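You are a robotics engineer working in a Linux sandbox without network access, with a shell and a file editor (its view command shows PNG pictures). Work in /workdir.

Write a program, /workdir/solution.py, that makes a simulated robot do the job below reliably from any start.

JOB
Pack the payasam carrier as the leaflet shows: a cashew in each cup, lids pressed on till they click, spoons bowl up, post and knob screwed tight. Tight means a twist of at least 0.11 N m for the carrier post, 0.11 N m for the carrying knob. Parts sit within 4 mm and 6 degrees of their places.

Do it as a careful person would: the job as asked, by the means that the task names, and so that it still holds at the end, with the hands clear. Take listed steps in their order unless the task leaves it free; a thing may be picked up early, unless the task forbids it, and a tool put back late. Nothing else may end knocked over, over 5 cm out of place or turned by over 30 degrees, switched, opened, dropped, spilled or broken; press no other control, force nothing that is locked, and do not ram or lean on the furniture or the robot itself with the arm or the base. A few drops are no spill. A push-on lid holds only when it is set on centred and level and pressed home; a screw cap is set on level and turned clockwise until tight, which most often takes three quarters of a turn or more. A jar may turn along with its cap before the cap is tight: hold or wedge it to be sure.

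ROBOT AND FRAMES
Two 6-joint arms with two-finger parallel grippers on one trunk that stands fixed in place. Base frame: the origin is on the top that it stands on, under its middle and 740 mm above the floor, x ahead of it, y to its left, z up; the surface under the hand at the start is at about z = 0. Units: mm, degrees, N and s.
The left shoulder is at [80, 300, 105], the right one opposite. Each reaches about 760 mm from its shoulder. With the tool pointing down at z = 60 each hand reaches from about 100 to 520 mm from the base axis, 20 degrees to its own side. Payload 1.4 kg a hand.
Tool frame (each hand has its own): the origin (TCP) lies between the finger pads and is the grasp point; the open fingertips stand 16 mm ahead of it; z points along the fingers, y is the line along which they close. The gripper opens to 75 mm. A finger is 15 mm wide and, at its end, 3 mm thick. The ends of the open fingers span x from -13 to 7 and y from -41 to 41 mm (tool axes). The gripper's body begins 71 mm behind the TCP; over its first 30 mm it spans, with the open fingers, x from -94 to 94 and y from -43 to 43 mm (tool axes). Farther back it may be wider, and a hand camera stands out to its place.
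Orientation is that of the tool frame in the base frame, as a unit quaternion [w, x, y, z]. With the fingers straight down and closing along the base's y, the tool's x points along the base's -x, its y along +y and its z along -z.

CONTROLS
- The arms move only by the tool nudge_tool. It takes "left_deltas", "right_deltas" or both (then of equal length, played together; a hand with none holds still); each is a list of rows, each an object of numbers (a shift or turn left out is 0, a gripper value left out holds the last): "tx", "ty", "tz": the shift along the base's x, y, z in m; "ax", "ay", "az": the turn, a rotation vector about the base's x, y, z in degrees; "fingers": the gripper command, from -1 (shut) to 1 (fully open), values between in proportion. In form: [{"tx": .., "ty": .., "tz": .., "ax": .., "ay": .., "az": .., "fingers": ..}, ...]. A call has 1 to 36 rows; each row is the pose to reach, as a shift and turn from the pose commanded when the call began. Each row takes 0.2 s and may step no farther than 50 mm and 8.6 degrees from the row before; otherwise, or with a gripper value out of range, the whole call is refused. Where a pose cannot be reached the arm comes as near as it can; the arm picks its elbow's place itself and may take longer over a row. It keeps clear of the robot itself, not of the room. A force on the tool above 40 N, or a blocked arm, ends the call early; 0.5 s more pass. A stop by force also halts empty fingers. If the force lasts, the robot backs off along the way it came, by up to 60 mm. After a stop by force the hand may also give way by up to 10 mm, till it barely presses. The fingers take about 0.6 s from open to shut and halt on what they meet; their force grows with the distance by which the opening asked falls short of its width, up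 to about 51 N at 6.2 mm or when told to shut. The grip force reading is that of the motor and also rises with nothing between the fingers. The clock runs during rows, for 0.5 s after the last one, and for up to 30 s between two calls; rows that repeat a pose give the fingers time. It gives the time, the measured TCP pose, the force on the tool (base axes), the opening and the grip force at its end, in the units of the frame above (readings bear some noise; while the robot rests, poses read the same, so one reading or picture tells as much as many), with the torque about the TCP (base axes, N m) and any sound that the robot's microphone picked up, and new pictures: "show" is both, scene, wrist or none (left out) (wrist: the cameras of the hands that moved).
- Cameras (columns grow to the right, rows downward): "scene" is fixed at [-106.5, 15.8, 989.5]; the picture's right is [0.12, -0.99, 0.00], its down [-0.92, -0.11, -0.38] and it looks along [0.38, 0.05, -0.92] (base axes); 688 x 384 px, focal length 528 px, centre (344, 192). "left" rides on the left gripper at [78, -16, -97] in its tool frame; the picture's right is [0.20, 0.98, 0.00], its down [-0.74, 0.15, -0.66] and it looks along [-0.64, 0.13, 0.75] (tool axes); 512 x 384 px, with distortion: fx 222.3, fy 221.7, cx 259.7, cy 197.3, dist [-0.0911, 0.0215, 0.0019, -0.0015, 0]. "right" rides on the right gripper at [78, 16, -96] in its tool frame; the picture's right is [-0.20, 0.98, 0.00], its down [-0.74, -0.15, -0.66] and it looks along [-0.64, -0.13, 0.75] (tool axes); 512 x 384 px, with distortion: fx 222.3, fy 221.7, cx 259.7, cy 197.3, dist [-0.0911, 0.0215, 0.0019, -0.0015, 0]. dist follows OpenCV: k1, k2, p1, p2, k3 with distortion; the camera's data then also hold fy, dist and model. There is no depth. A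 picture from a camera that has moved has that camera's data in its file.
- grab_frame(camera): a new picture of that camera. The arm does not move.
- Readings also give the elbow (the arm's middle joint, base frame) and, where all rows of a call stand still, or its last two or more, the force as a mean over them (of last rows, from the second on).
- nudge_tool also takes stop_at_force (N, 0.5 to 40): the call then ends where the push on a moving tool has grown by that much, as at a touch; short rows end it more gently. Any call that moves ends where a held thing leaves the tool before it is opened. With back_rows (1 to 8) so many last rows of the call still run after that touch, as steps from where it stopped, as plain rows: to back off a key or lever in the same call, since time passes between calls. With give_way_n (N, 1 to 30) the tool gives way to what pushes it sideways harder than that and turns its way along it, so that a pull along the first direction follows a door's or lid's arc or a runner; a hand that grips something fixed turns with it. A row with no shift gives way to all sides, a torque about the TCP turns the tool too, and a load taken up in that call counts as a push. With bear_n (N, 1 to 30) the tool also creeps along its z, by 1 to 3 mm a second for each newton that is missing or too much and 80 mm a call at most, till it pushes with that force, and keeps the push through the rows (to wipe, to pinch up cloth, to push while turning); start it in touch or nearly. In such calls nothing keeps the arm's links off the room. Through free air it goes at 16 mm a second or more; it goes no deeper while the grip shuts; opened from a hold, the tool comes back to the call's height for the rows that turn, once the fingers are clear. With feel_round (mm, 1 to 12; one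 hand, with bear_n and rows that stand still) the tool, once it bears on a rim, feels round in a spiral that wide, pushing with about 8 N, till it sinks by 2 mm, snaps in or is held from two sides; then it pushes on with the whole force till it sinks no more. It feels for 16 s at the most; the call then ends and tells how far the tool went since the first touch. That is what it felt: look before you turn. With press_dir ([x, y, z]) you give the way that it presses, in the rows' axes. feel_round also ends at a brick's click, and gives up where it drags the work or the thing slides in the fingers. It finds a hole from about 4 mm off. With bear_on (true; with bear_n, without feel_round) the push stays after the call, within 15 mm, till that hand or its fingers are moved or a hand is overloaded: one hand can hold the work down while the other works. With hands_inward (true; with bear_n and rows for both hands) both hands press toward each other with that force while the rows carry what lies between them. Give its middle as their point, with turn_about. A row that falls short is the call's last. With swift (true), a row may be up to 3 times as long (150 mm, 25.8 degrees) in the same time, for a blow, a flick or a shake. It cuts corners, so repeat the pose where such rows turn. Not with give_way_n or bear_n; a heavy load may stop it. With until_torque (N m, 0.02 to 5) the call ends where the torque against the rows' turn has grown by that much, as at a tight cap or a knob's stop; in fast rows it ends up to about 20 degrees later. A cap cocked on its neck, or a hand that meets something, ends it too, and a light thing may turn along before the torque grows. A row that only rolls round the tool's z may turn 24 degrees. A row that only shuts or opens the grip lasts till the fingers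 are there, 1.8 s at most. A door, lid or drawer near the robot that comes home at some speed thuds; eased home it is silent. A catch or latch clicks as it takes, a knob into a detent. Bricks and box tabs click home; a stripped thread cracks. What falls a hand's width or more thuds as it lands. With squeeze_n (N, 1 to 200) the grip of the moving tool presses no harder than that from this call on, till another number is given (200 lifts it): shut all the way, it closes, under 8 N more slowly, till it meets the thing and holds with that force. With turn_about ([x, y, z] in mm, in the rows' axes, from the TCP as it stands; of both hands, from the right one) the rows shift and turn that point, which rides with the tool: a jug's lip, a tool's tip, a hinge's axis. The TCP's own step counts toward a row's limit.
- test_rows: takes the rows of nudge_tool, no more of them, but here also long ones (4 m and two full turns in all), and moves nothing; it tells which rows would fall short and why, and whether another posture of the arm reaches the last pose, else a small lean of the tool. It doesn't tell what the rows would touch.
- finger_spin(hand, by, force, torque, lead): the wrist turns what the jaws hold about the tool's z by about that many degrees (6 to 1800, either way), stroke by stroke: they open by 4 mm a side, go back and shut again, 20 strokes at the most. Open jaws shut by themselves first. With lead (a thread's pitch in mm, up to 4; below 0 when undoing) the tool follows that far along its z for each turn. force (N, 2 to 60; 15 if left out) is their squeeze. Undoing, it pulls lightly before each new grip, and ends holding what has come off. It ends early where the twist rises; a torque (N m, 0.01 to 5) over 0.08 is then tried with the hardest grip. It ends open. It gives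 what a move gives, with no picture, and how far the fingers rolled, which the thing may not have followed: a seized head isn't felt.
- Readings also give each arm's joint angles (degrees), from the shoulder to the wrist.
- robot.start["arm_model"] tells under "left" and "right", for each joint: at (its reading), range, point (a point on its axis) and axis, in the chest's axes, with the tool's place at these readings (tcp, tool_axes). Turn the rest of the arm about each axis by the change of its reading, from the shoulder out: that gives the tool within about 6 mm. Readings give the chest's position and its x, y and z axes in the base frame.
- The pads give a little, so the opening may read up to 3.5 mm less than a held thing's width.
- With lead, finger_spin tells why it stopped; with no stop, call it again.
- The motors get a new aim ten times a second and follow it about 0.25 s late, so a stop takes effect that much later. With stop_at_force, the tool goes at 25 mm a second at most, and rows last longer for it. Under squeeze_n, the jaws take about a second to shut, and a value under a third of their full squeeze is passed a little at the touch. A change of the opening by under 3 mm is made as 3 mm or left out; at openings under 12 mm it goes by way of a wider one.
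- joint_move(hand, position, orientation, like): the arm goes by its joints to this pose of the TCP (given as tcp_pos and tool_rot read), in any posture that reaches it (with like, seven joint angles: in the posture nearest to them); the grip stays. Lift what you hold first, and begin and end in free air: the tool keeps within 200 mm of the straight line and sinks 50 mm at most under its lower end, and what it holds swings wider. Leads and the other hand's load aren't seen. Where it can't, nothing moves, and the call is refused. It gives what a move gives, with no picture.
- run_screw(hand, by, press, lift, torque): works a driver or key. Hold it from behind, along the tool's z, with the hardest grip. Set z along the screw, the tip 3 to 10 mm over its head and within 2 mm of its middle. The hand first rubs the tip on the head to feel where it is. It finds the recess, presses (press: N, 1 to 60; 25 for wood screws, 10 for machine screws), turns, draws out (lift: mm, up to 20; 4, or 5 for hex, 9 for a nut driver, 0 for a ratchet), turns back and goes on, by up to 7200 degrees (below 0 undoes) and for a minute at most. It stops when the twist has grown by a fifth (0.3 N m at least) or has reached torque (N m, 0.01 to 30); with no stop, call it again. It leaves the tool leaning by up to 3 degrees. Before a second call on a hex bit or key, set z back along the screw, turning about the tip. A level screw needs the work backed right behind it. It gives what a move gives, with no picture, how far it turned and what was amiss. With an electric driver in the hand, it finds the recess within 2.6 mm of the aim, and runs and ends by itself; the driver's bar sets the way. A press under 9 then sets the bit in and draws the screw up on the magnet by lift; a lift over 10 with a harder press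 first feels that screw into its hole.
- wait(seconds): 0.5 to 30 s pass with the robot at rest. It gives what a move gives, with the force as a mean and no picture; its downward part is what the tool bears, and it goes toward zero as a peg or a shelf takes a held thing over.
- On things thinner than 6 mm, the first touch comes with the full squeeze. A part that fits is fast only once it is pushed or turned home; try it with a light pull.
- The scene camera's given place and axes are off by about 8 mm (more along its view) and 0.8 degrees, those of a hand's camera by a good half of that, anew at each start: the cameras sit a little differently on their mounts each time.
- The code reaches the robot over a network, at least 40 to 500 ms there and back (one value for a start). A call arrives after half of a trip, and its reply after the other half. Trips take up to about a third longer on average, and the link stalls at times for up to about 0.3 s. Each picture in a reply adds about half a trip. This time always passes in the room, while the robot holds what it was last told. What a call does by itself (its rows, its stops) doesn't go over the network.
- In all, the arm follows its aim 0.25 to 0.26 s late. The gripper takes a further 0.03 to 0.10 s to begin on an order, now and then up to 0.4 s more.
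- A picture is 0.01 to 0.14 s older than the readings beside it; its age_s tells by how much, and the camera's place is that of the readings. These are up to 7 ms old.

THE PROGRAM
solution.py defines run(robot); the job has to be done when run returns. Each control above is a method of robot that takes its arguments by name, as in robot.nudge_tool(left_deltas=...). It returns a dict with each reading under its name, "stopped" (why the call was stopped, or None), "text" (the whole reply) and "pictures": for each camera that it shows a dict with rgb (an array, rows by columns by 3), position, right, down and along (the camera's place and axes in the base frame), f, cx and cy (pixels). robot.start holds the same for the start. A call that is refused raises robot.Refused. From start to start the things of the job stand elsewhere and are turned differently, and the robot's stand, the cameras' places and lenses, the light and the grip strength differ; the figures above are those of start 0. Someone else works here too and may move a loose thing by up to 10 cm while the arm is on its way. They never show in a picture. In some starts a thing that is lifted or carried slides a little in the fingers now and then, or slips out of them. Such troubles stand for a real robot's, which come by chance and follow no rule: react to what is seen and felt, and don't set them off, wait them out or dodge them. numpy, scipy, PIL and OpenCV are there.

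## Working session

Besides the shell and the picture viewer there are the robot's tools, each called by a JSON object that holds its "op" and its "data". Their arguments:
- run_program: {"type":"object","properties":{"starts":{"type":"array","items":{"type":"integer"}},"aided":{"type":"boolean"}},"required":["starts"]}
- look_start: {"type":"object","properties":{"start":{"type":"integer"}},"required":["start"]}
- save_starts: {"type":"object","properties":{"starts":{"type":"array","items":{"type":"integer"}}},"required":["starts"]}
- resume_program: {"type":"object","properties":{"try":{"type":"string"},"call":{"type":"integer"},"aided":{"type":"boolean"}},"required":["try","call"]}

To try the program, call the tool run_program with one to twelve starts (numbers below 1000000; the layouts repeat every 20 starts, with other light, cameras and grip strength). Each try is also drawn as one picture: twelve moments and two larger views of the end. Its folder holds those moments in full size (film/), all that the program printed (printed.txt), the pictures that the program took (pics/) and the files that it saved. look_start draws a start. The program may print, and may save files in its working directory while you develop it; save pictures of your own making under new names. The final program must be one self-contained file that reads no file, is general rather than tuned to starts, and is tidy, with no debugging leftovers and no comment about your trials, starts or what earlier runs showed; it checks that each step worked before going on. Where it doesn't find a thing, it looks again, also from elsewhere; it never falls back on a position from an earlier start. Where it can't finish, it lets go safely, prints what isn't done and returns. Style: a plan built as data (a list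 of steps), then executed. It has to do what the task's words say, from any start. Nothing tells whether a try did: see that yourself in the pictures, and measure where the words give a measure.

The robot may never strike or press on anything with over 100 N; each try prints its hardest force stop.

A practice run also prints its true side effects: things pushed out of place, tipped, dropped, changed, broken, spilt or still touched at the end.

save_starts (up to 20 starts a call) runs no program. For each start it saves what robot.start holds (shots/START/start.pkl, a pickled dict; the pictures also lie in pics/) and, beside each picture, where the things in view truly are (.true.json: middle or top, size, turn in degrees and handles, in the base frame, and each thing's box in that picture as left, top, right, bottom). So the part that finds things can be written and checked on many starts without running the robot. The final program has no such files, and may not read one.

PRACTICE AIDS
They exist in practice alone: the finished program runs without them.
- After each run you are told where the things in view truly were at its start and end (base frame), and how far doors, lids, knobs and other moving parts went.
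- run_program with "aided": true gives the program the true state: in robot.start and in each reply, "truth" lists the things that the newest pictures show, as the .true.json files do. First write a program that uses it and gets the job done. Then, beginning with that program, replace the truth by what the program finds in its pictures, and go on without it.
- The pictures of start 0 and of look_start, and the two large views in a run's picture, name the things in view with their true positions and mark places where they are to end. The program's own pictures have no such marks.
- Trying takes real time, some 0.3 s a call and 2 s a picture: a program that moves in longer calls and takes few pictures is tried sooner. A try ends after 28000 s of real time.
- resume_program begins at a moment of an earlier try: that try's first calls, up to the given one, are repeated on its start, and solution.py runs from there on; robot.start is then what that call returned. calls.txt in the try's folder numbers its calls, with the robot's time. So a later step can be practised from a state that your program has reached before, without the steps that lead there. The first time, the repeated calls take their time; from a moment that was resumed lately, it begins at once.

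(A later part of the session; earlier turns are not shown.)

```bash
cd /workdir && cat src/c_arm.py
```

```text
# -------------------------------------------------------------------- arms

JOINTS = [0, 1, 3, 4, 5, 6]
FRICTION_LAG = np.array([0.22, 0.5, 0.45, 0.28, 0.35, 0.35])
STICKING_LAG = np.array([0.5, 1.0, 0.9, 0.7, 0.8, 0.8])
WOBBLE = np.array([0.07, 0.08, 0.08, 0.15, 0.15, 0.15])
HAND_BONES = [(-46, -45, -85), (-46, 45, -85), (70, 0, -97), (-20, 0, -85), (0, 0, 0)]


class Chain:
    """An arm's nominal kinematics, for many postures at once."""

    def __init__(self, model, chest):
        self.zero = np.array(model['at'])[JOINTS]
        self.low, self.high = np.array(model['range'])[JOINTS].T + [[0, 0, 20, 0, 0, 0], [0] * 6]
        self.axes = unit(np.array(model['axis'])[JOINTS])
        self.points = np.array(model['point'])[JOINTS] + chest
        self.tool = frame(np.array(model['tcp']) + chest,
                          Rotation.from_matrix(np.transpose(model['tool_axes'])).as_matrix())

    def links(self, joints):
        """The tool's pose, and each joint's axis with a point on it."""
        pose, axes, points = frame(np.zeros(joints.shape[:-1] + (3,))), [], []
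        for j, (axis, point) in enumerate(zip(self.axes, self.points)):
            axes.append(pose[..., :3, :3] @ axis)
            points.append(pose[..., :3, :3] @ point + pose[..., :3, 3])
            a, skew = (joints[..., j, None, None] - self.zero[j]) * RAD, np.cross(np.eye(3), axis)
            rotation = np.eye(3) + np.sin(a) * skew + (1 - np.cos(a)) * (skew @ skew)
            pose = pose @ frame(point - rotation @ point, rotation)
        return pose @ self.tool, np.stack(axes, -2), np.stack(points, -2)

    def forward(self, joints):
        """The tool's pose, and its twist for one degree of each joint."""
        pose, axes, points = self.links(joints)
        moves = np.concatenate([np.cross(axes, pose[..., None, :3, 3] - points) * RAD, axes], -1)
        return pose, moves.swapaxes(-1, -2)

    def bones(self, joints):
        """For each of some postures, points along the forearm, the wrist and the hand."""
        pose, _, points = self.links(joints)
        ends = np.concatenate([points[:, 2:], apply(pose, HAND_BONES)], 1)
        return np.concatenate(np.linspace(ends[:, :-1], ends[:, 1:], 6), 1)

    def inverse(self, goals):
        """Elbow-up postures for these tool poses, and whether each one gets there."""
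        heading = bearing(goals[:, :3, 3] - self.points[0])
        joints = np.tile([0, 15, 90, 65, 90, 0.], (len(goals), 1))
        joints[:, 0] = heading * self.axes[0, 2]
        joints[:, 5] = wrapped(bearing(goals[:, :3, 1]) - 90 - heading) * np.sign(self.axes[5, 2])
        scale = np.array([1, 1, 1, 3.5, 3.5, 3.5])
        for _ in range(20):
            pose, moves = self.forward(joints)
            error, moves = between(pose, goals) * scale, moves * scale[:, None]
            if abs(error).max() < 0.02:
                break
            back = moves.transpose(0, 2, 1)
            joints = joints + np.clip(solve(back @ moves + 0.01 * np.eye(6), back @ error[..., None])[..., 0], -15, 15)
        return joints, norm(error, axis=1) < 1


class Arm:
    """One arm: its readings, an estimate of how they err, and moves that allow for friction.

    A joint truly stands off its reading by a fixed offset, a sag under gravity,
    the play in its gears and a wobble that changes as it moves.
    """

    def __init__(self, robot, name, belief):
        self.robot, self.name, self.belief = robot, name, belief
        self.side = 1 if name == 'left' else -1
        self.chain = Chain(robot.start['arm_model'][name], np.array(robot.start['chest position']))
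        self.errors = np.array([[0] * 6, [0, 1, 0.3, 1, 0, 0], [0.14, 0.04, 0.04, 0.04, 0.06, 0.08], [0] * 6])
        self.shift, self.slack, self.lag = np.zeros(3), np.zeros(6), np.zeros(6)
        self.joints, self.held = np.array(robot.start[name + '_joint angles'])[JOINTS], None
        self.clicked, self.hindered, self.team = False, False, [self]
        belief.enrol(self, spread(0.8, 0.8, 0.8, 3.5, 3.5, 4, 0, 0.5, 0.4, 0.6, 0.6, 0, *[0.07] * 6, *WOBBLE, 12, 12, 12))
        self.read(robot.start)
        belief.update(self.motion(self.place())[:3], np.eye(3) / 25, (self.reading[:3, 3] - self.place()) / 25)
        mirror = np.diag([1., -self.side, 1, 1])
        self.camera = Body(belief, None, mirror @ CAMERA_MOUNT @ np.diag([-self.side, 1, 1, 1]),
                           spread(3.5, 2.5, 4.5, 0.3, 0.3, 0.3), self)

    def read(self, reply):
        w, x, y, z = reply[self.name + '_tool_rot']
        self.reading = frame(reply[self.name + '_tcp_pos'], Rotation.from_quat([x, y, z, w]).as_matrix())
        joints = np.array(reply[self.name + '_joint angles'])[JOINTS]
        pose, moves = self.chain.forward(joints)
        joints = joints + solve(moves.T @ moves + spread(*[2] * 6), moves.T @ between(pose, self.reading))
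        moved, self.joints = joints - self.joints, joints
        self.width, self.force = reply[self.name + '_grip_width'], np.array(reply[self.name + '_ft_force'])
        self.torque = np.array(reply[self.name + '_ft_torque'])
        self.clicked = self.clicked or any(sound in str(reply.get('heard')) for sound in ('snap', 'click'))
        self.slack = np.clip(self.slack + moved / 0.15, -1, 1)
        self.lag = self.lag - moved
        kept = np.exp(-abs(moved) / 6 - norm(moved) / 30)
        wobble = np.arange(18, 24) + self.slot.start
        self.errors[3] *= kept
        self.belief.cov[wobble] *= kept[:, None]
        self.belief.cov[:, wobble] *= kept
        self.belief.cov[wobble, wobble] += (1 - kept ** 2) * WOBBLE ** 2
        self.known = None

    def correct(self, change):
        self.errors, self.shift = self.errors + change[:24].reshape(4, 6), self.shift + change[24:]
        self.known = None

    def factors(self, joints):
        """What the offset, sag, play and wobble of each joint are multiplied by."""
        pose, moves = self.chain.forward(joints)
        sink = 120 * np.cross(moves[..., 3:, :], pose[..., :3, 2:3], axis=-2)[..., 2, :] - moves[..., 2, :] / RAD
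        return np.stack(np.broadcast_arrays(1, sink / 300, -self.slack, 1), -2)

    def truly(self, joints):
        pose, moves = self.chain.forward(joints + (self.factors(joints) * self.errors).sum(-2))
        return frame(self.shift) @ pose, moves

    def pose(self):
        self.known = self.known or self.truly(self.joints)
        return self.known[0]

    def place(self):
        return self.pose()[:3, 3]

    def motion(self, point):
        moves = lever(point - self.place()) @ self.known[1]
        rows = np.zeros((6, len(self.belief.cov)))
        rows[:, self.slot] = np.hstack([moves * f for f in self.factors(self.joints)] + [np.eye(6, 3)])
        return rows

    def heading(self, point):
        return bearing(point - self.chain.points[0])

    def postures(self, goals):
        """Joint readings at which the tool truly has these poses, and their distance from the limits."""
        joints, solved = self.chain.inverse(frame(-self.shift) @ goals.reshape(-1, 4, 4))
        joints = joints - (self.factors(joints) * self.errors).sum(-2)
        margin = np.minimum(joints - self.chain.low, self.chain.high - joints).min(1)
        return joints, np.where(solved, margin, -99)

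    def reaching(self, goals, roughly=False):
        """Postures for these poses, the tool leant outward or inward as far as it takes to get there."""
        goals = goals.reshape(-1, 4, 4)
        axes = spin(self.heading(goals[:, :3, 3])) @ [0, -1, 0]
        tilts = np.r_[0:50:2.5, -2.5:-35:-2.5]
        leant = np.array([frame(goals[:, :3, 3], turn(axes * t) @ goals[:, :3, :3]) for t in tilts])
        joints, margin = self.postures(leant)
        fits = margin.reshape(len(tilts), -1) > 1.5
        if not (roughly or fits.any(0).all()):
            raise Trouble(f'a place is out of the {self.name} arm\'s reach')
        joints = joints.reshape(len(tilts), -1, 6)[fits.argmax(0), np.arange(len(goals))]
        return np.clip(joints, self.chain.low + 1.5, self.chain.high - 1.5)

    def finger_edges(self):
        return [(np.array(edge) + [0, s * self.width / 2, 0]) * [1, -self.side, 1]
                for s, edge in zip((1, -1), FINGER_EDGES)]

    def drive(self, path, pace=30, opening=None, pressing=False, **options):
        """Runs through postures, this many mm a row, and returns the last reply."""
        postures, lag, commands = [self.joints], self.lag, []
        for goal in np.reshape(path, (-1, 6)):
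            gap = between(*self.chain.forward(np.array([postures[-1], goal]))[0])
            count = int(max(norm(gap[:3]) / pace, norm(gap[3:]) / 5.5)) + 1
            way = np.sign(goal - postures[-1]) * (abs(goal - postures[-1]) > 0.06)
            ahead = np.clip(way * lag, FRICTION_LAG, STICKING_LAG if count == 1 else FRICTION_LAG)
            lag = np.where(way, way * ahead, np.clip(lag, -STICKING_LAG, STICKING_LAG))
            postures += list(np.linspace(postures[-1], goal, count + 1)[1:])
            commands += [posture + lag for posture in postures[-count:]]
        reply = self.command(commands, opening, **options)
        if reply['stopped'] and not options:
            raise Trouble(f'the {self.name} arm was stopped: {reply["stopped"]}')
        if not pressing:
            self.lag = np.clip(self.lag, -STICKING_LAG, STICKING_LAG)
        return reply

    def rows(self, aims, opening=None):
        """Joint aims as the rows of a call, counted from the first of them."""
        fingers = {} if opening is None else {'fingers': float(np.clip(2 * opening / FULL_OPENING - 1, -1, 1))}
        poses = self.chain.forward(np.array(aims))[0]
        twists = between(poses[0], poses[1:]) * [0.001, 0.001, 0.001, 1, 1, 1]
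        return {self.name + '_deltas':
                [dict(zip(('tx', 'ty', 'tz', 'ax', 'ay', 'az'), map(float, t)), **fingers) for t in twists]}

    def command(self, commands, opening=None, **options):
        """Sends joint aims, with as many between them as the rows' limits ask for."""
        aims = [self.joints + self.lag]
        for aim in commands:
            gap = between(*self.chain.forward(np.array([aims[-1], aim]))[0])
            aims += list(np.linspace(aims[-1], aim, int(max(norm(gap[:3]) / 45, norm(gap[3:]) / 8)) + 2)[1:])
        for first in range(0, len(aims) - 1, 36):
            batch = aims[first:first + 37]
            reply = self.robot.nudge_tool(**self.rows(batch, opening), **options)
            self.lag = batch[-1] - self.joints
            for arm in self.team:
                arm.read(reply)
            self.hindered = 'other arm' in reply['text']
            if reply['stopped'] or 'bear_n' in options:
                self.lag = np.zeros(6)
            if reply['stopped']:
                break
        return reply

    def allows(self, goal, opening):
        """Whether the robot, which keeps its hands off its own body, lets the tool come down to this pose."""
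        outward = (goal[:3, 3] - self.chain.points[0]) * [1, 1, 0]
        if norm(outward) > 190:
            return True
        if abs(self.width - opening) > 4:
            self.grip(opening)
        shifts = np.outer((100, 0, -2), unit(outward)) + np.outer((70, 40, -6), UP)
        aims = [self.joints + self.lag, *self.reaching(frame(shifts) @ goal, roughly=True)]
        return 'robot\'s body' not in self.robot.test_rows(**self.rows(aims))['text']

    def grip(self, opening, **options):
        return self.command([self.joints + self.lag], opening, **options)

    def rise(self, height):
        """Goes straight up, however far below the tool its aim has been pressing."""
        start = self.pose()
        for _ in range(6):
            left = start[2, 3] + height - self.place()[2]
            if left < 4:
                break
            self.drive(self.reaching(raised(start, height - np.linspace(left, 0, int(left / 12) + 2)[1:]), True), 10)

    def settle(self, goal, tolerance, point=(0, 0, 0), pace=12):
        """Homes in on a nearby pose until a point of the tool is this close to its place."""
        balked = 0
        for attempt in range(8):
            error = between(self.pose(), goal)
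            error[:3] = apply(goal, point) - apply(self.pose(), point)
            aside = norm(error[:2])
            level = abs(error[2]) < max(1.2, tolerance) and norm(error[3:]) < max(1.1, tolerance)
            if level and aside < tolerance + 0.08 * attempt:
                break
            if level and aside < 3:
                moves = lever(apply(self.pose(), point) - self.place()) @ self.known[1]
                joints = self.joints.copy()
                joints[[0, 3]] += solve(moves[:2, [0, 3]], error[:2])
                joints = joints if joints[3] < self.chain.high[3] - 1 else self.reaching(goal)
            else:
                joints = self.reaching(goal)
            before = apply(self.pose(), point)
            self.drive(joints, pace)
            gain = (apply(self.pose(), point) - before) @ unit(error[:3])
            balked = balked + 1 if norm(error[:3]) > 3.5 and gain < 0.25 * norm(error[:3]) else 0
            if balked == 2:
                raise Trouble(f'something is in the {self.name} hand\'s way')
```

```bash
cd /workdir && cat src/d_room.py
```

```text
# -------------------------------------------------------------------- room

WORK_AREA = ((90, 530), (-640, 640))
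LEAFLET_WIDTH = 480


def resting(aside, height=0.1, yaw=0.0):
    """The doubt about a thing that stands level."""
    return spread(aside, aside, height, 0.1, 0.1, yaw)


def columns(shape):
    """Upright cylinders (x, y, top, radius) that together hold a shape."""
    found = []
    for piece in shape.pieces:
        if isinstance(piece, Lathe):
            found += [(*piece.at[:2], z, r) for r, z in piece.profile
                      if r > 0 and ((piece.profile >= (r, z)).all(1)).sum() == 1]
        else:
            found += [(x, y, z + r, 8) for x, y, z, r in piece.knots[::3]]
    return np.array(found)


def hand_cloud(arm, opening):
    """Points on the fingers, the gripper's body and the camera, in the tool frame, for one opening or several."""
    points = [(x, 25 * s, -68, s) for x in np.linspace(-94, 25, 11) for s in np.linspace(-1, 1, 11)]
    points += [(x, y, -82, 0) for x in (60, 78, 95) for y in (-6, 9, 23, 38)]
    for z in (14, 8, 2, -5, -14, -24, -35, -45, -55):
        back, thick = -6 - 0.88 * (14 - z), np.interp(z, (-55, -14, 14), (25, 7.5, 3))
        points += [(x, s * y, z, s) for x in np.linspace(back, 6.5, int(2.6 - back / 9))
                   for y in (0, thick) for s in (-1, 1)]
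    points = np.array(points)
    return (points[:, :3] + np.multiply.outer(opening / 2, np.outer(points[:, 3], (0, 1, 0)))) * [1, -arm.side, 1]


class Room:
    """What is known of the table: the things on it, and how to see them and keep clear of them."""

    def __init__(self, robot):
        self.robot, self.belief, self.bodies = robot, Belief(), []
        self.arms = [Arm(robot, name, self.belief) for name in ('left', 'right')]
        for arm in self.arms:
            arm.team = self.arms
        self.carrier, self.trays, self.leaflet = None, [], None

    def add(self, kind, local, cov, parent=None):
        self.bodies.append(Body(self.belief, kind, local, cov, parent))
        return self.bodies[-1]

    def all(self, kind):
        return [body for body in self.bodies if body.kind is kind]

    def aboard(self, body):
        """Whether this is the carrier or something that rides on it."""
        return isinstance(body, Body) and (body is self.carrier or self.aboard(body.parent))

    def sees_carrier(self, shot):
        """Whether a shot shows the carrier, with all that rides on it, where it is thought to be."""
        fits = [fit for body, fit in shot.fits.items() if fit and self.aboard(body)]
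        return sum(fit.support * fit.length for fit in fits) > 0.27 * max(sum(fit.length for fit in fits), 150)

    def other(self, arm):
        return self.arms[arm is self.arms[0]]

    def snap(self, arm):
        return Shot(self.robot.grab_frame(camera=arm.name)['pictures'][arm.name], arm.camera.pose())

    def see_fingers(self, arm):
        """Learns from the fingers' outline how the camera sits on the hand."""
        shot = self.snap(arm)
        shape = Shape(*(Wire(np.c_[edge, np.zeros(len(edge))], inner=(0, 0, 0)) for edge in arm.finger_edges()))
        about = apply(arm.pose(), shape.middle)
        rows = arm.motion(about) - arm.camera.motion(about)
        fit = match(shot, shape, arm.pose(), rows @ self.belief.cov @ rows.T)
        if fit.support > 0.4:
            self.belief.update(rows, fit.weight, fit.pull)
        return fit.support > 0.4

    def look(self, arm, doubts=None):
        """Takes a picture and follows every known thing in it, the most telling one first.

        doubts gives, for things that may have shifted, how far to look round them.
        """
        shot, doubts = self.snap(arm), doubts or {}
        shot.arm, shot.fits = arm, {}
        shot.free[278:] = 0
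        for edge in arm.finger_edges():
            shot.blot(shot.free, apply(arm.pose(), edge), 3)
        eye, other = shot.camera[:3, 3], self.other(arm)
        cloud, beside = hand_cloud(other, other.width), apply(inv(other.pose()), eye)[1]
        for part in (cloud[:, 2] < -60, (cloud[:, 2] > -60) & (cloud[:, 1] * beside > 0)):
            points = apply(other.pose(), cloud[part])
            if apply(inv(shot.camera), points)[:, 2].min() > 40:
                shot.blot(shot.free, points, 1)
        for body in sorted(self.bodies, key=lambda b: norm(b.middle() - eye) / b.kind.shape.size):
            if norm(body.middle() - eye) < 290 + 2 * body.kind.shape.size:
                self.follow(shot, body, doubts.get(body))
        shot.camera = arm.camera.pose()
        return shot

    def screens(self, shot, body):
        """The shapes and poses of the other things that may hide this one."""
        eye, middle, found = shot.camera[:3, 3], body.middle(), []
        for other in self.bodies:
            if other is not body and len(other.kind.shape.bands):
                offset, ray = other.middle() - eye, middle - eye
                nearest = ray * np.clip(offset @ ray / (ray @ ray), 0, 1)
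                if norm(offset - nearest) < other.kind.shape.size + body.kind.shape.size:
                    found.append((other.kind.shape, other.pose()))
        return found

    def sight(self, shot, body):
        """How the state moves a thing, about its middle, relative to the shot's camera."""
        shot.camera = shot.arm.camera.pose()
        return body.motion(body.middle()) - shot.arm.camera.motion(body.middle())

    def follow(self, shot, body, doubt=None):
        """Fits a thing's outline in the newest shot and takes the result in if it is clear."""
        rows, sway, kind = self.sight(shot, body), body.sway(body.middle()), body.kind
        cov, screens = rows @ self.belief.cov @ rows.T, self.screens(shot, body)
        fit = match(shot, kind.shape, body.pose(), cov, screens)
        if doubt is not None:
            twists, rest = guesses(doubt)
            cov, least, best = cov + sway @ rest @ sway.T, max(kind.clear, fit.support + 0.08 if fit else 0), None
            for twist in twists:
                wide = match(shot, kind.shape, body.base() @ twisted(body.local, twist), cov, screens)
                if (wide and wide.support > least and wide.share > 0.3 - 0.1 * (kind is CARRIER)
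                        and wide.twist @ solve(cov, wide.twist) < 14):
                    fit, least, best = wide, wide.support, twist
            if best is not None:
                body.correct(best)
                self.belief.loosen(body, rest)
                rows = self.sight(shot, body)
        shot.fits[body] = fit
        if fit and fit.support > kind.clear:
            if body.parent is shot.arm:
                depth = np.r_[body.middle() - shot.camera[:3, 3], 0, 0, 0] * 0.7 / kind.shape.size
                fit.soften(np.outer(depth, depth))
            self.belief.update(rows, fit.weight, fit.pull)
            body.misses = 0
        elif fit and fit.share > 0.5 and fit.support < 0.6 * kind.clear:
            body.misses += 1

    def catch_carrier(self, shot):
        """Finds the carrier anew, in a shot whose camera may still stand far from where it is thought."""
        aboard = [body for body in self.bodies if self.aboard(body)]
        score, pose = self.search(CARRIER, [shot], 1, aboard)[0]
        if score < 0.08:
            return False
        about = apply(pose, CARRIER.shape.middle)
        rows, flow = shot.arm.camera.motion(about), shot.flow(about[None], about)[0] / 5
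        cov = rows @ self.belief.cov @ rows.T + resting(60, yaw=7)
        cov = cov - cov @ flow.T @ solve(flow @ cov @ flow.T + np.eye(2), flow @ cov)
        before = bearing(self.carrier.pose()[:3, 0]) if self.carrier else 0
        poses = frame(pose[:3, 3], spin(before + np.arange(-45, 45, 15.)))
        fits = [match(shot, CARRIER.shape, pose, cov, seed=k) for k, pose in enumerate(poses)]
        pose, fit = max(zip(poses, fits), key=lambda pair: pair[1].support if pair[1] else 0)
        if not fit or fit.support < CARRIER.clear * (0.7 if len(aboard) > 2 else 1):
            return False
        self.carrier = self.carrier or self.add(CARRIER, pose, resting(60))
        self.carrier.attach(None, pose, resting(60, yaw=7))
        self.belief.update(self.sight(shot, self.carrier), fit.weight / 4, fit.pull / 4)
        self.belief.loosen(self.carrier, resting(4, yaw=1))
        self.belief.loosen(shot.arm, spread(*[0.1] * 3, *[0.4] * 3, *[0] * 21))
        self.follow(shot, self.carrier)
        return shot.shows(self.carrier)

    def evidence(self, shot, kind, places, blur):
        """How much a shot speaks for a thing at each of these nearby places and each of its turns."""
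        eye, centre = shot.camera[:3, 3], places.mean(0)
        distance, shape = norm(centre - eye), kind.shape
        scores, weights = np.zeros((2, len(kind.yaws), len(places)))
        if distance > 400 + shape.size or not shot.free[shot.index(shot.project(places + shape.middle))].any():
            return scores, weights
        for k, axes in enumerate(spin(np.array(kind.yaws, float))):
            spots = shot.index(shot.project(places[:, None] + kind.patch @ axes.T))
            shown, (mean, scale) = shot.unexplained[spots], kind.tint
            alike = np.exp(-0.5 * np.square((shot.tint[spots] - mean) / scale).sum(2))
            alike = (alike * shown).sum(1) / np.maximum(shown.sum(1), 1)
            weights[k] = shown.mean(1) ** 2 * (250 / distance) ** 2
            likely = alike > 0.1
            if likely.any():
                near = (eye - centre) @ axes
                points, tangents, normals = shape.outline(near, max(3, shape.size / 10))
                keep = np.flatnonzero(~shape.hides(points + 0.3 * normals, near))
                points, tangents = (v[keep[::len(keep) // 90 + 1]] @ axes.T for v in (points, tangents))
                spots = shot.index(shot.project(places[likely, None] + points))
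                shown, bins = shot.unexplained[spots], shot.across(centre + points, tangents)[2]
                edge = (shot.ridge(blur)[(bins, *spots)] * shown).sum(1) / (shown.sum(1) + 3)
                scores[k, likely] = (edge + 0.03) * np.sqrt(alike[likely]) * blur
        return scores, weights

    def search(self, kind, shots, count, ignore=()):
        """The likeliest free places for things of a kind, as (score, pose), best first."""
        step = float(np.clip(round(kind.shape.radius / 10), 2, 6))
        xs, ys = (np.arange(*ends, step) for ends in WORK_AREA)
        grid = np.stack(np.broadcast_arrays(xs[:, None], ys, 0.), -1)
        grid[..., 2] = self.floor(grid)
        total, weight = np.zeros((2, len(kind.yaws), len(xs), len(ys)), np.float32)
        tile, known = int(90 / step), [b for b in self.bodies if b.kind is not STAND and b not in ignore]
        for shot in shots:
            shot.unexplained = shot.free.copy()
            for body in known:
                shot.blot(shot.unexplained, apply(body.pose(), body.kind.shape.cloud), 1)
            scores, weights = np.zeros((2, *total.shape), np.float32)
            for i in range(0, len(xs), tile):
                for j in range(0, len(ys), tile):
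                    part = grid[i:i + tile, j:j + tile]
                    found = self.evidence(shot, kind, part.reshape(-1, 3), 3 if kind is CARRIER else 1)
                    cell = np.s_[:, i:i + tile, j:j + tile]
                    scores[cell], weights[cell] = (f.reshape(-1, *part.shape[:2]) for f in found)
            total += weights * np.array([cv2.dilate(s, np.ones((3, 3))) + s for s in scores]) / 2
            weight += weights
        score, best = total / (weight + 0.4), []
        if kind is SPOON:
            score *= grid[..., 2] == TRAY_FLOOR
        apart = max(kind.shape.radius, kind.shape.height / 4)
        taken = [(body.place(), apart if body.kind is kind else body.kind.shape.radius) for body in known]
        for _ in range(count):
            for place, radius in taken:
                score[:, norm((grid - place)[..., :2], axis=2) < radius + 0.7 * kind.shape.radius] = -1
            k, i, j = np.unravel_index(score.argmax(), score.shape)
            best.append((score[k, i, j], frame(grid[i, j], spin(float(kind.yaws[k])))))
            taken = [(grid[i, j], apart)]
        return best

    def backing(self, kind, pose, cov, shots):
        """How well a thing's outline fits, over all the shots that would show it at this pose."""
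        screens = [(body.kind.shape, body.pose()) for body in self.bodies
                   if len(body.kind.shape.bands) and norm(body.place() - pose[:3, 3]) < 150]
        fits = [match(shot, kind.shape, pose, cov, screens) for shot in shots
                if norm(shot.camera[:3, 3] - pose[:3, 3]) < 420]
        fits = [fit for fit in fits if fit and fit.share > 0.5]
        return sum(fit.support * fit.length ** 2 for fit in fits) / (sum(fit.length ** 2 for fit in fits) + 1)

    def find_trays(self, shots):
        """The trays, as the rectangles round what looks teal from above."""
        xs, ys = (np.arange(low - 40, high + 40, 2.) for low, high in WORK_AREA)
        grid = np.stack(np.broadcast_arrays(xs[:, None], ys, TRAY_RIM - 2), -1)
        teal = weight = 1e-3
        for shot in shots:
            spots = shot.index(shot.project(grid))
            near = shot.free[spots] * (250 / norm(grid - shot.camera[:3, 3], axis=2)) ** 4
            teal, weight = teal + near * (shot.tint[spots][..., 0] < -0.2), weight + near
        mask = cv2.morphologyEx(np.uint8((teal / weight > 0.5) & (weight > 0.05)), cv2.MORPH_OPEN, np.ones((4, 4)))
        self.trays = []
        for contour in cv2.findContours(mask, cv2.RETR_EXTERNAL, cv2.CHAIN_APPROX_SIMPLE)[0]:
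            if cv2.contourArea(contour) > 2500:
                (x, y), size, yaw = cv2.minAreaRect(np.float32(grid[contour[:, 0, 1], contour[:, 0, 0], :2]))
                self.trays.append((frame((x, y, 0), spin(yaw)), np.divide(size, 2)))

    def floor(self, points):
        """The height of what things stand on: a tray or the table."""
        inside = np.zeros(points.shape[:-1], bool)
        for pose, half in self.trays:
            inside |= (abs(apply(inv(pose), points)[..., :2]) < half).all(-1)
        return inside * TRAY_FLOOR

    def rims(self):
        """Upright cylinders (x, y, top, radius) along the trays' rims."""
        found = [np.zeros((0, 4))]
        for pose, half in self.trays:
            corners = (half - 0.5) * [(1, 1), (-1, 1), (-1, -1), (1, -1), (1, 1)]
            rim = np.vstack([np.linspace(a, b, 60) for a, b in zip(corners, corners[1:])])
            found.append(np.c_[apply(pose, np.c_[rim, [TRAY_RIM] * len(rim)]), [3.5] * len(rim)])
        return np.vstack(found)

    def nearest_rim(self, place):
        """How far a place is from the nearest rim, and the way off it."""
        gaps = (place - self.rims()[:, :3]) * [1, 1, 0]
        near = norm(gaps, axis=1) + 1
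        return near.min(initial=999), unit(near ** -4 @ gaps)

    def obstacles(self, ignore=()):
        """Such cylinders round the rims and all that is not in a hand."""
        found = [self.rims()]
        for body in self.bodies:
            if body not in ignore and not isinstance(body.parent, Arm):
                own = columns(body.kind.shape)
                found.append(np.c_[apply(body.pose(), own[:, :3]), own[:, 3]])
        return np.vstack(found)

    def clearance(self, poses, cloud, ignore=(), wall=True):
        """For each tool pose, how far these points of the hand stay from the things on the table."""
        points = apply(poses.reshape(-1, 4, 4), cloud).astype(np.float32)
        clear = np.minimum(np.where(cloud[..., 2] < -20, points[..., 2] - TRAY_FLOOR, 20), 20)
        if wall and self.leaflet is not None:
            x, y, z = np.moveaxis(points - self.leaflet, -1, 0)
            clear = np.minimum(clear, np.maximum(0.25 * z - x, abs(y) - LEAFLET_WIDTH / 2))
        order = np.argsort(points[..., 2], axis=None)
        flat, clear = points.reshape(-1, 3)[order], clear.ravel()
        for x, y, top, radius in self.obstacles(ignore):
            count = np.searchsorted(flat[:, 2], top + 20)
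            low = flat[:count]
            gaps = np.maximum(np.hypot(low[:, 0] - x, low[:, 1] - y) - radius, low[:, 2] - top)
            clear[order[:count]] = np.minimum(clear[order[:count]], gaps)
        return clear.reshape(len(points), -1).min(1)

    def course(self, arm, goal, opening=None):
        """Postures that lift the hand as far as needed, swing it over and lower it to a pose."""
        cloud = hand_cloud(arm, max(arm.width, opening or 0))
        if arm.held:
            cloud = np.vstack([cloud, apply(arm.held.local, arm.held.kind.shape.cloud)])
        ends = arm.pose(), goal
        for lift in range(0, 200, 15):
            level = max(end[2, 3] for end in ends) + lift
            heights = [np.linspace(0, level - end[2, 3], int((level - end[2, 3]) / 25 + 1.95)) for end in ends]
            rise, fall = (arm.reaching(raised(end, height), roughly=True) for end, height in zip(ends, heights))
            swing = np.linspace(rise[-1], fall[-1], int(abs(rise[-1] - fall[-1]).max() / 1.5) + 2)
            if self.clearance(arm.truly(swing)[0], cloud, wall=False).min() > 14:
                break
        corner = [rise[-1]] if len(rise) > 1 else []
        return np.array([*rise[1:], *corner, *fall[::-1]])

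    def travel(self, arm, goal, opening=None, pace=30):
        arm.drive(self.course(arm, goal, opening), pace, opening)

    def view(self, arm, place, yaw, tilt, doubts=None):
        self.travel(arm, frame(place, pointing(yaw, tilt)), None if arm.held else FULL_OPENING, pace=40)
        return self.look(arm, doubts)
```

```bash
cd /workdir && cat src/a_geo.py
```

```text
"""Pack the payasam carrier as its leaflet shows.

Every part is found and followed in the hand cameras by fitting its outline.
One Kalman filter holds the parts' poses together with the arms' own errors,
so a hand is always steered relative to what its camera has just seen.
Lengths are in mm, angles in degrees; a twist is a shift and a rotation vector.
"""
from dataclasses import dataclass

import cv2
import numpy as np
from numpy.linalg import inv, norm, solve
from scipy.spatial.distance import cdist
from scipy.spatial.transform import Rotation

RAD = np.pi / 180
UP = np.array([0., 0., 1.])


class Trouble(Exception):
    """A step did not work out."""


class Misfit(Trouble):
    """A part that was set on would not fasten, and has to be set on anew."""


# ---------------------------------------------------------------- geometry

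def turn(vector):
    return Rotation.from_rotvec(np.asarray(vector, float) * RAD).as_matrix()


def spin(degrees):
    return turn(np.multiply.outer(degrees, UP))


def angles(matrix):
    return Rotation.from_matrix(matrix).as_rotvec() / RAD


def frame(place=(0, 0, 0), axes=np.eye(3)):
    place = np.asarray(place, float)
    pose = np.zeros(np.broadcast_shapes(place.shape[:-1], axes.shape[:-2]) + (4, 4))
    pose[..., :3, :3], pose[..., :3, 3], pose[..., 3, 3] = axes, place, 1
    return pose


def apply(pose, points):
    points = np.asarray(points, float)
    if pose.ndim == 2:
        return points @ pose[:3, :3].T + pose[:3, 3]
    return points @ pose[:, :3, :3].transpose(0, 2, 1) + pose[:, None, :3, 3]


def raised(pose, height):
    return frame(np.multiply.outer(height, UP)) @ pose


def twisted(pose, twist, about=None):
    about = pose[:3, 3] if about is None else about
    return frame(about + twist[:3], turn(twist[3:])) @ frame(-about) @ pose


def between(start, end):
    """The twist, about the start's origin, that leads from one pose to another."""
    rotation = end[..., :3, :3] @ start[..., :3, :3].swapaxes(-1, -2)
    return np.concatenate([end[..., :3, 3] - start[..., :3, 3], angles(rotation)], -1)


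def lever(offset):
    """Restates a twist about a point that lies this far away."""
    matrix = np.eye(6)
    matrix[:3, 3:] = np.cross(np.eye(3), offset).T * RAD
    return matrix


def spread(*sigma):
    return np.diag(np.square(np.array(sigma, float)))


def unit(vectors):
    return vectors / (norm(vectors, axis=-1, keepdims=True) + 1e-12)


def bearing(vector):
    return np.arctan2(vector[..., 1], vector[..., 0]) / RAD


def wrapped(degrees, period=360):
    return (degrees + period / 2) % period - period / 2


def pointing(yaw, tilt):
    """Tool axes: fingers down, leant forward by tilt, then turned by yaw."""
    return spin(yaw) @ turn(np.multiply.outer(tilt, [0, -1, 0])) @ np.diag([-1., 1, -1])


def righting(axis, most=180):
    """The least rotation that brings this axis upright, or as much of it as is allowed."""
    return turn(unit(np.cross(axis, UP)) * min(np.arccos(np.clip(axis[2], -1, 1)) / RAD, most))


def lean(pose):
    return np.arccos(np.clip(pose[2, 2], -1, 1)) / RAD


# ------------------------------------------------------------------ shapes

class Lathe:
    """A round solid, given by (radius, height) from its foot round to its top."""

    def __init__(self, profile, at=(0, 0), smooth=()):
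        self.profile, self.at = np.array(profile, float), np.array([*at, 0.])
        self.corners = [i for i, (r, _) in enumerate(profile) if r > 0 and i not in smooth]
        self.runs = np.diff(self.profile, axis=0)
        self.normals = unit(self.runs[:, ::-1] * [1, -1])
        self.bands = np.c_[np.tile(at, (len(self.runs), 1)), self.profile[:-1], self.runs]

    def outline(self, eye, step):
        """Points of its corners and silhouette, their tangents and outward normals."""
        eye, found = eye - self.at, []
        for i in self.corners:
            r, z = self.profile[i]
            a = np.linspace(0, 2 * np.pi, max(10, int(2 * np.pi * r / step)), endpoint=False)
            out = np.c_[np.cos(a), np.sin(a), 0 * a]
            nr, nz = unit(self.normals[max(i - 1, 0):i + 1].sum(0))
            found.append((r * out + z * UP, np.cross(UP, out), nr * out + nz * UP))
        for start, run, (nr, nz) in zip(self.profile, self.runs, self.normals):
            graze = (nr * start[0] + nz * (start[1] - eye[2])) / (nr * norm(eye[:2]) + 1e-9)
            count = int(norm(run) / step + 0.3)
            if nr < 0.3 or abs(graze) >= 1 or not count:
                continue
            r, z = (start + np.outer((np.arange(count) + 0.5) / count, run)).T[..., None]
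            for a in bearing(eye) * RAD + np.arccos(graze) * np.array([-1, 1]):
                out = np.tile([np.cos(a), np.sin(a), 0], (count, 1))
                found.append((r * out + z * UP, unit(run[0] * out + run[1] * UP), nr * out + nz * UP))
        points, tangents, normals = map(np.vstack, zip(*found))
        return points + self.at, tangents, normals


class Wire:
    """A line through (x, y, z, radius) knots: a bent rod, or the rounded edge of a blade round this inner point."""
    bands = np.zeros((0, 6))

    def __init__(self, knots, inner=None):
        self.knots, self.inner = np.array(knots, float), inner
        self.run = np.r_[0, np.cumsum(norm(np.diff(self.knots[:, :3], axis=0), axis=1))]

    def outline(self, eye, step):
        count = max(3, int(self.run[-1] / step))
        along = (np.arange(count) + 0.5) / count * self.run[-1]
        ends = [np.stack([np.interp(along + d, self.run, c) for c in self.knots.T], 1) for d in (-0.3, 0.3)]
        side = unit(np.cross(ends[1][:, :3] - ends[0][:, :3], eye - ends[0][:, :3]))
        signs = (-1, 1) if self.inner is None else [np.sign((side * (ends[0][:, :3] - self.inner)).sum(1))[:, None]]
        a, b = (np.vstack([end[:, :3] + s * side * end[:, 3:] for s in signs]) for end in ends)
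        return (a + b) / 2, unit(b - a), unit(eye - a)


class Beads(Wire):
    """A plump solid, made of overlapping balls (x, y, z, radius)."""

    def outline(self, eye, step):
        centres, radii = self.knots[:, :3], self.knots[:, 3]
        ray = unit(centres.mean(0) - eye)
        side = unit(np.cross(ray, (0.1, 0, 1)))
        around = np.transpose(arc(0, 360, int(8 * radii.max() / step) + 8))[:-1] @ [side, np.cross(ray, side)]
        points = (centres[:, None] + radii[:, None, None] * around).reshape(-1, 3)
        free = (norm(np.cross(points[:, None] - centres, ray), axis=2) > radii - 0.01).all(1)
        normals = np.tile(around, (len(radii), 1))[free]
        return points[free], np.cross(ray, normals), normals


class Shape:
    def __init__(self, *pieces):
        self.pieces = pieces
        self.bands = np.vstack([piece.bands for piece in pieces])
        self.cloud = self.outline(np.array([300., 200, 100]), 5)[0]
        low, high = self.cloud.min(0), self.cloud.max(0)
        self.radius, self.height = norm(self.cloud[:, :2], axis=1).max(), high[2]
        self.middle = np.array([0, 0, (low[2] + high[2]) / 2])
        self.size = norm(self.cloud - self.middle, axis=1).max()

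    def outline(self, eye, step):
        return [np.vstack(x) for x in zip(*(piece.outline(eye, step) for piece in self.pieces))]

    def hides(self, points, eye):
        """Which points lie behind one of its conical bands, seen from the eye."""
        cx, cy, r0, z0, dr, dz = self.bands.T
        dz = np.where(dz == 0, 1e-3, dz)
        (x, y, z), (u, v, w) = points.T[..., None], (eye - points).T[..., None]
        x, y, r, s = x - cx, y - cy, r0 + dr / dz * (z - z0), dr / dz * w
        a, b, c = u * u + v * v - s * s, x * u + y * v - r * s, x * x + y * y - r * r
        with np.errstate(all='ignore'):
            t = (np.multiply.outer([-1, 1], np.sqrt(b * b - a * c)) - b) / a
            part = (z + t * w - z0) / dz
        return ((t > 0) & (t < 1) & (part >= 0) & (part <= 1)).any((0, 2))


def arc(start, end, count):
    a = np.linspace(start, end, count) * RAD
    return np.cos(a), np.sin(a)


def patch(radius, low, high):
    """A spiral of points on which a thing's colour is sampled."""
    return np.c_[np.transpose(arc(0, 1510, 12)) * np.linspace(0.6, 1, 12)[:, None] * radius,
                 np.linspace(low, high, 12)]


# Colours as (log red/green, log green/blue, log brightness): the mean and its spread.
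STEEL = (0, 0.02, 0), (0.13, 0.14, 1.2)
MIRROR = (0, 0.04, 0), (0.22, 0.18, 1.0)
PAYASAM = (0.4, 0.85, 0), (0.13, 0.3, 1.0)
NUT = (0.14, 0.46, 0.6), (0.1, 0.15, 0.6)
ORANGE = (0.56, 0.8, 0.5), (0.17, 0.33, 0.8)
CREAM = (0.02, 0.03, 0.55), (0.12, 0.14, 0.6)
BLACK = (0.03, 0.03, -1.2), (0.17, 0.17, 0.7)

DECK = 6.2
RINGS = [(x, y) for x in (40.15, -40.15) for y in (40.15, -40.15)]
TUBES = [(78, 0), (0, 78), (-78, 0), (0, -78)]
RING_TOP, TUBE_TOP, STUD_TOP = 18.7, 43.4, 17.2
TUBE_PLAY, BOWL = 2.5, 87.6
TRAY_FLOOR, TRAY_RIM = 4.0, 12.0


@dataclass(eq=False)
class Kind:
    """A kind of thing: how it looks and how it is gripped."""
    name: str
    shape: Shape
    count: int = 1
    patch: np.ndarray = None
    tint: tuple = STEEL
    yaws: tuple = (0,)      # the turns at which it is looked for
    clear: float = 0.3      # the support above which a fit of its outline is believed
    tips: float = 1.3       # how high above its foot the fingertips take it
    width: float = 0
    give: float = 6         # how much less than its width the shut fingers may read
    squeeze: float = 25
    sides: tuple = ()       # the hand's yaws that suit it; any, if it is round


CARRIER = Kind(
    'carrier',
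    Shape(Lathe([(95.8, 0), (95.8, DECK), (0, DECK)], smooth=[0]),
          Lathe([(3.6, DECK), (3.6, STUD_TOP), (0, STUD_TOP)]),
          *(Lathe([(24, DECK + 0.1), (24.7, RING_TOP), (22.8, DECK + 0.1)], at) for at in RINGS),
          *(Lathe([(7.3, DECK + 0.1), (7.3, TUBE_TOP), (6.8, TUBE_TOP), (6.8, DECK)], at, [2, 3]) for at in TUBES)),
    patch=patch(90, 6, 6), yaws=range(0, 90, 15))
POST = Kind(
    'post', Shape(Lathe([(8.75, 0), (8.75, 60.6), (3.7, 60.6), (3.7, 90.5), (2.9, 92), (0, 92)], smooth=[3])),
    patch=patch(3, 10, 55), tint=MIRROR, clear=0.22, tips=32, width=17.5, squeeze=50)
CUP = Kind(
    'cup', Shape(Lathe([(21.4, 0), (25.8, 52.9), (26.1, 54.6), (24, 54.6), (24.5, 39.6), (0, 39.6)], smooth=[1])),
    count=4, patch=patch(10, 48, 48), tint=PAYASAM, tips=34, width=51)
CASHEW = Kind(
    'cashew',
    Shape(Beads([(8.4 * c, 8.4 * s - 4.5, 4.5, 4.55 - 1.6 * c ** 6) for c, s in zip(*arc(12, 168, 13))])),
    count=4, patch=np.c_[np.transpose(arc(25, 155, 6)) * 8.4 - (0, 4.5), [5.5] * 6], tint=NUT,
    yaws=range(0, 360, 30), clear=0.24, width=23, give=16, squeeze=6)
LID = Kind(
    'lid', Shape(Lathe([(28.7, 0), (28.7, 11.8), (0, 11.8)])),
    count=4, patch=patch(22, 12, 12), tint=ORANGE, tips=1.8, width=58, squeeze=15)
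PLATE = Kind(
    'plate', Shape(Lathe([(47.3, 0), (47.3, 4), (10, 1.6), (10, 11.6), (4.3, 11.6), (4.3, 0)], smooth=[0, 5])),
    patch=patch(40, 2, 2), tips=3.2, width=20, squeeze=40)
WASHER = Kind(
    'washer', Shape(Lathe([(11, 0), (11, 7.8), (4, 7.8), (4, 0)], smooth=[3])),
    patch=patch(8.5, 7, 7), tint=CREAM, width=22, give=7, squeeze=7)
KNOB = Kind(
    'knob', Shape(Lathe([(12.3, 0), (9.7, 18.9), (16.4, 25.7), (16.4, 36.8), (0, 40)], smooth=[1])),
    patch=patch(9, 15, 36), tint=BLACK, clear=0.24, tips=22, width=35, squeeze=30)
SPOON = Kind(
    'spoon',
    Shape(Wire([(-1.5, 9 * c, BOWL + 15.4 * s, 1) for c, s in zip(*arc(-74, 254, 28))], (-1.5, 0, BOWL)),
          *(Wire([(0, s * y, z, 1) for y, z in ((1.4, 71), (2.4, 45), (2.9, 25), (2.9, 8), (2.6, 1))], (0, 0, 25))
            for s in (-1, 1)),
          *(Wire([(0, -y, 1, 1), (0, y, 1, 1)], (0, 0, 25)) for y in (2, 2.5, 3))),
    count=4, patch=patch(2, 78, 96), tint=MIRROR, clear=0.22, tips=77, width=20, squeeze=20, sides=(0,))
STAND = Kind('stand', Shape(Lathe([(7.1, 0), (7.1, 35), (6, 35), (6, 0)], smooth=[2, 3])))

# The right hand as seen by its camera; the left one is its mirror image.
CAMERA_MOUNT = frame((78.2, 16.1, -97.2), Rotation.from_matrix(
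    [[-0.2033, -0.7383, -0.6431], [0.9791, -0.1533, -0.1336], [0, -0.6568, 0.7541]]).as_matrix())
FINGER_EDGES = (
    [(-65.9, 3.3, -55), (-5.8, -0.3, 12.6), (6.2, 0.3, 13.8), (6.2, 2.8, 13.8),
     (6.75, 7.5, -13.9), (6.5, 25.2, -55.7), (6.5, 25.2, -60)],
    [(-56.5, -2.4, -45), (-5.8, 0.3, 12.6), (6.2, -0.3, 13.8), (6.2, -2.8, 13.8),
     (7.2, -6.8, -14.1), (6.5, -22.85, -50.7), (5.1, -24.25, -66)])
FULL_OPENING = 75.0
TIP = np.array([2., 0, 15])
```

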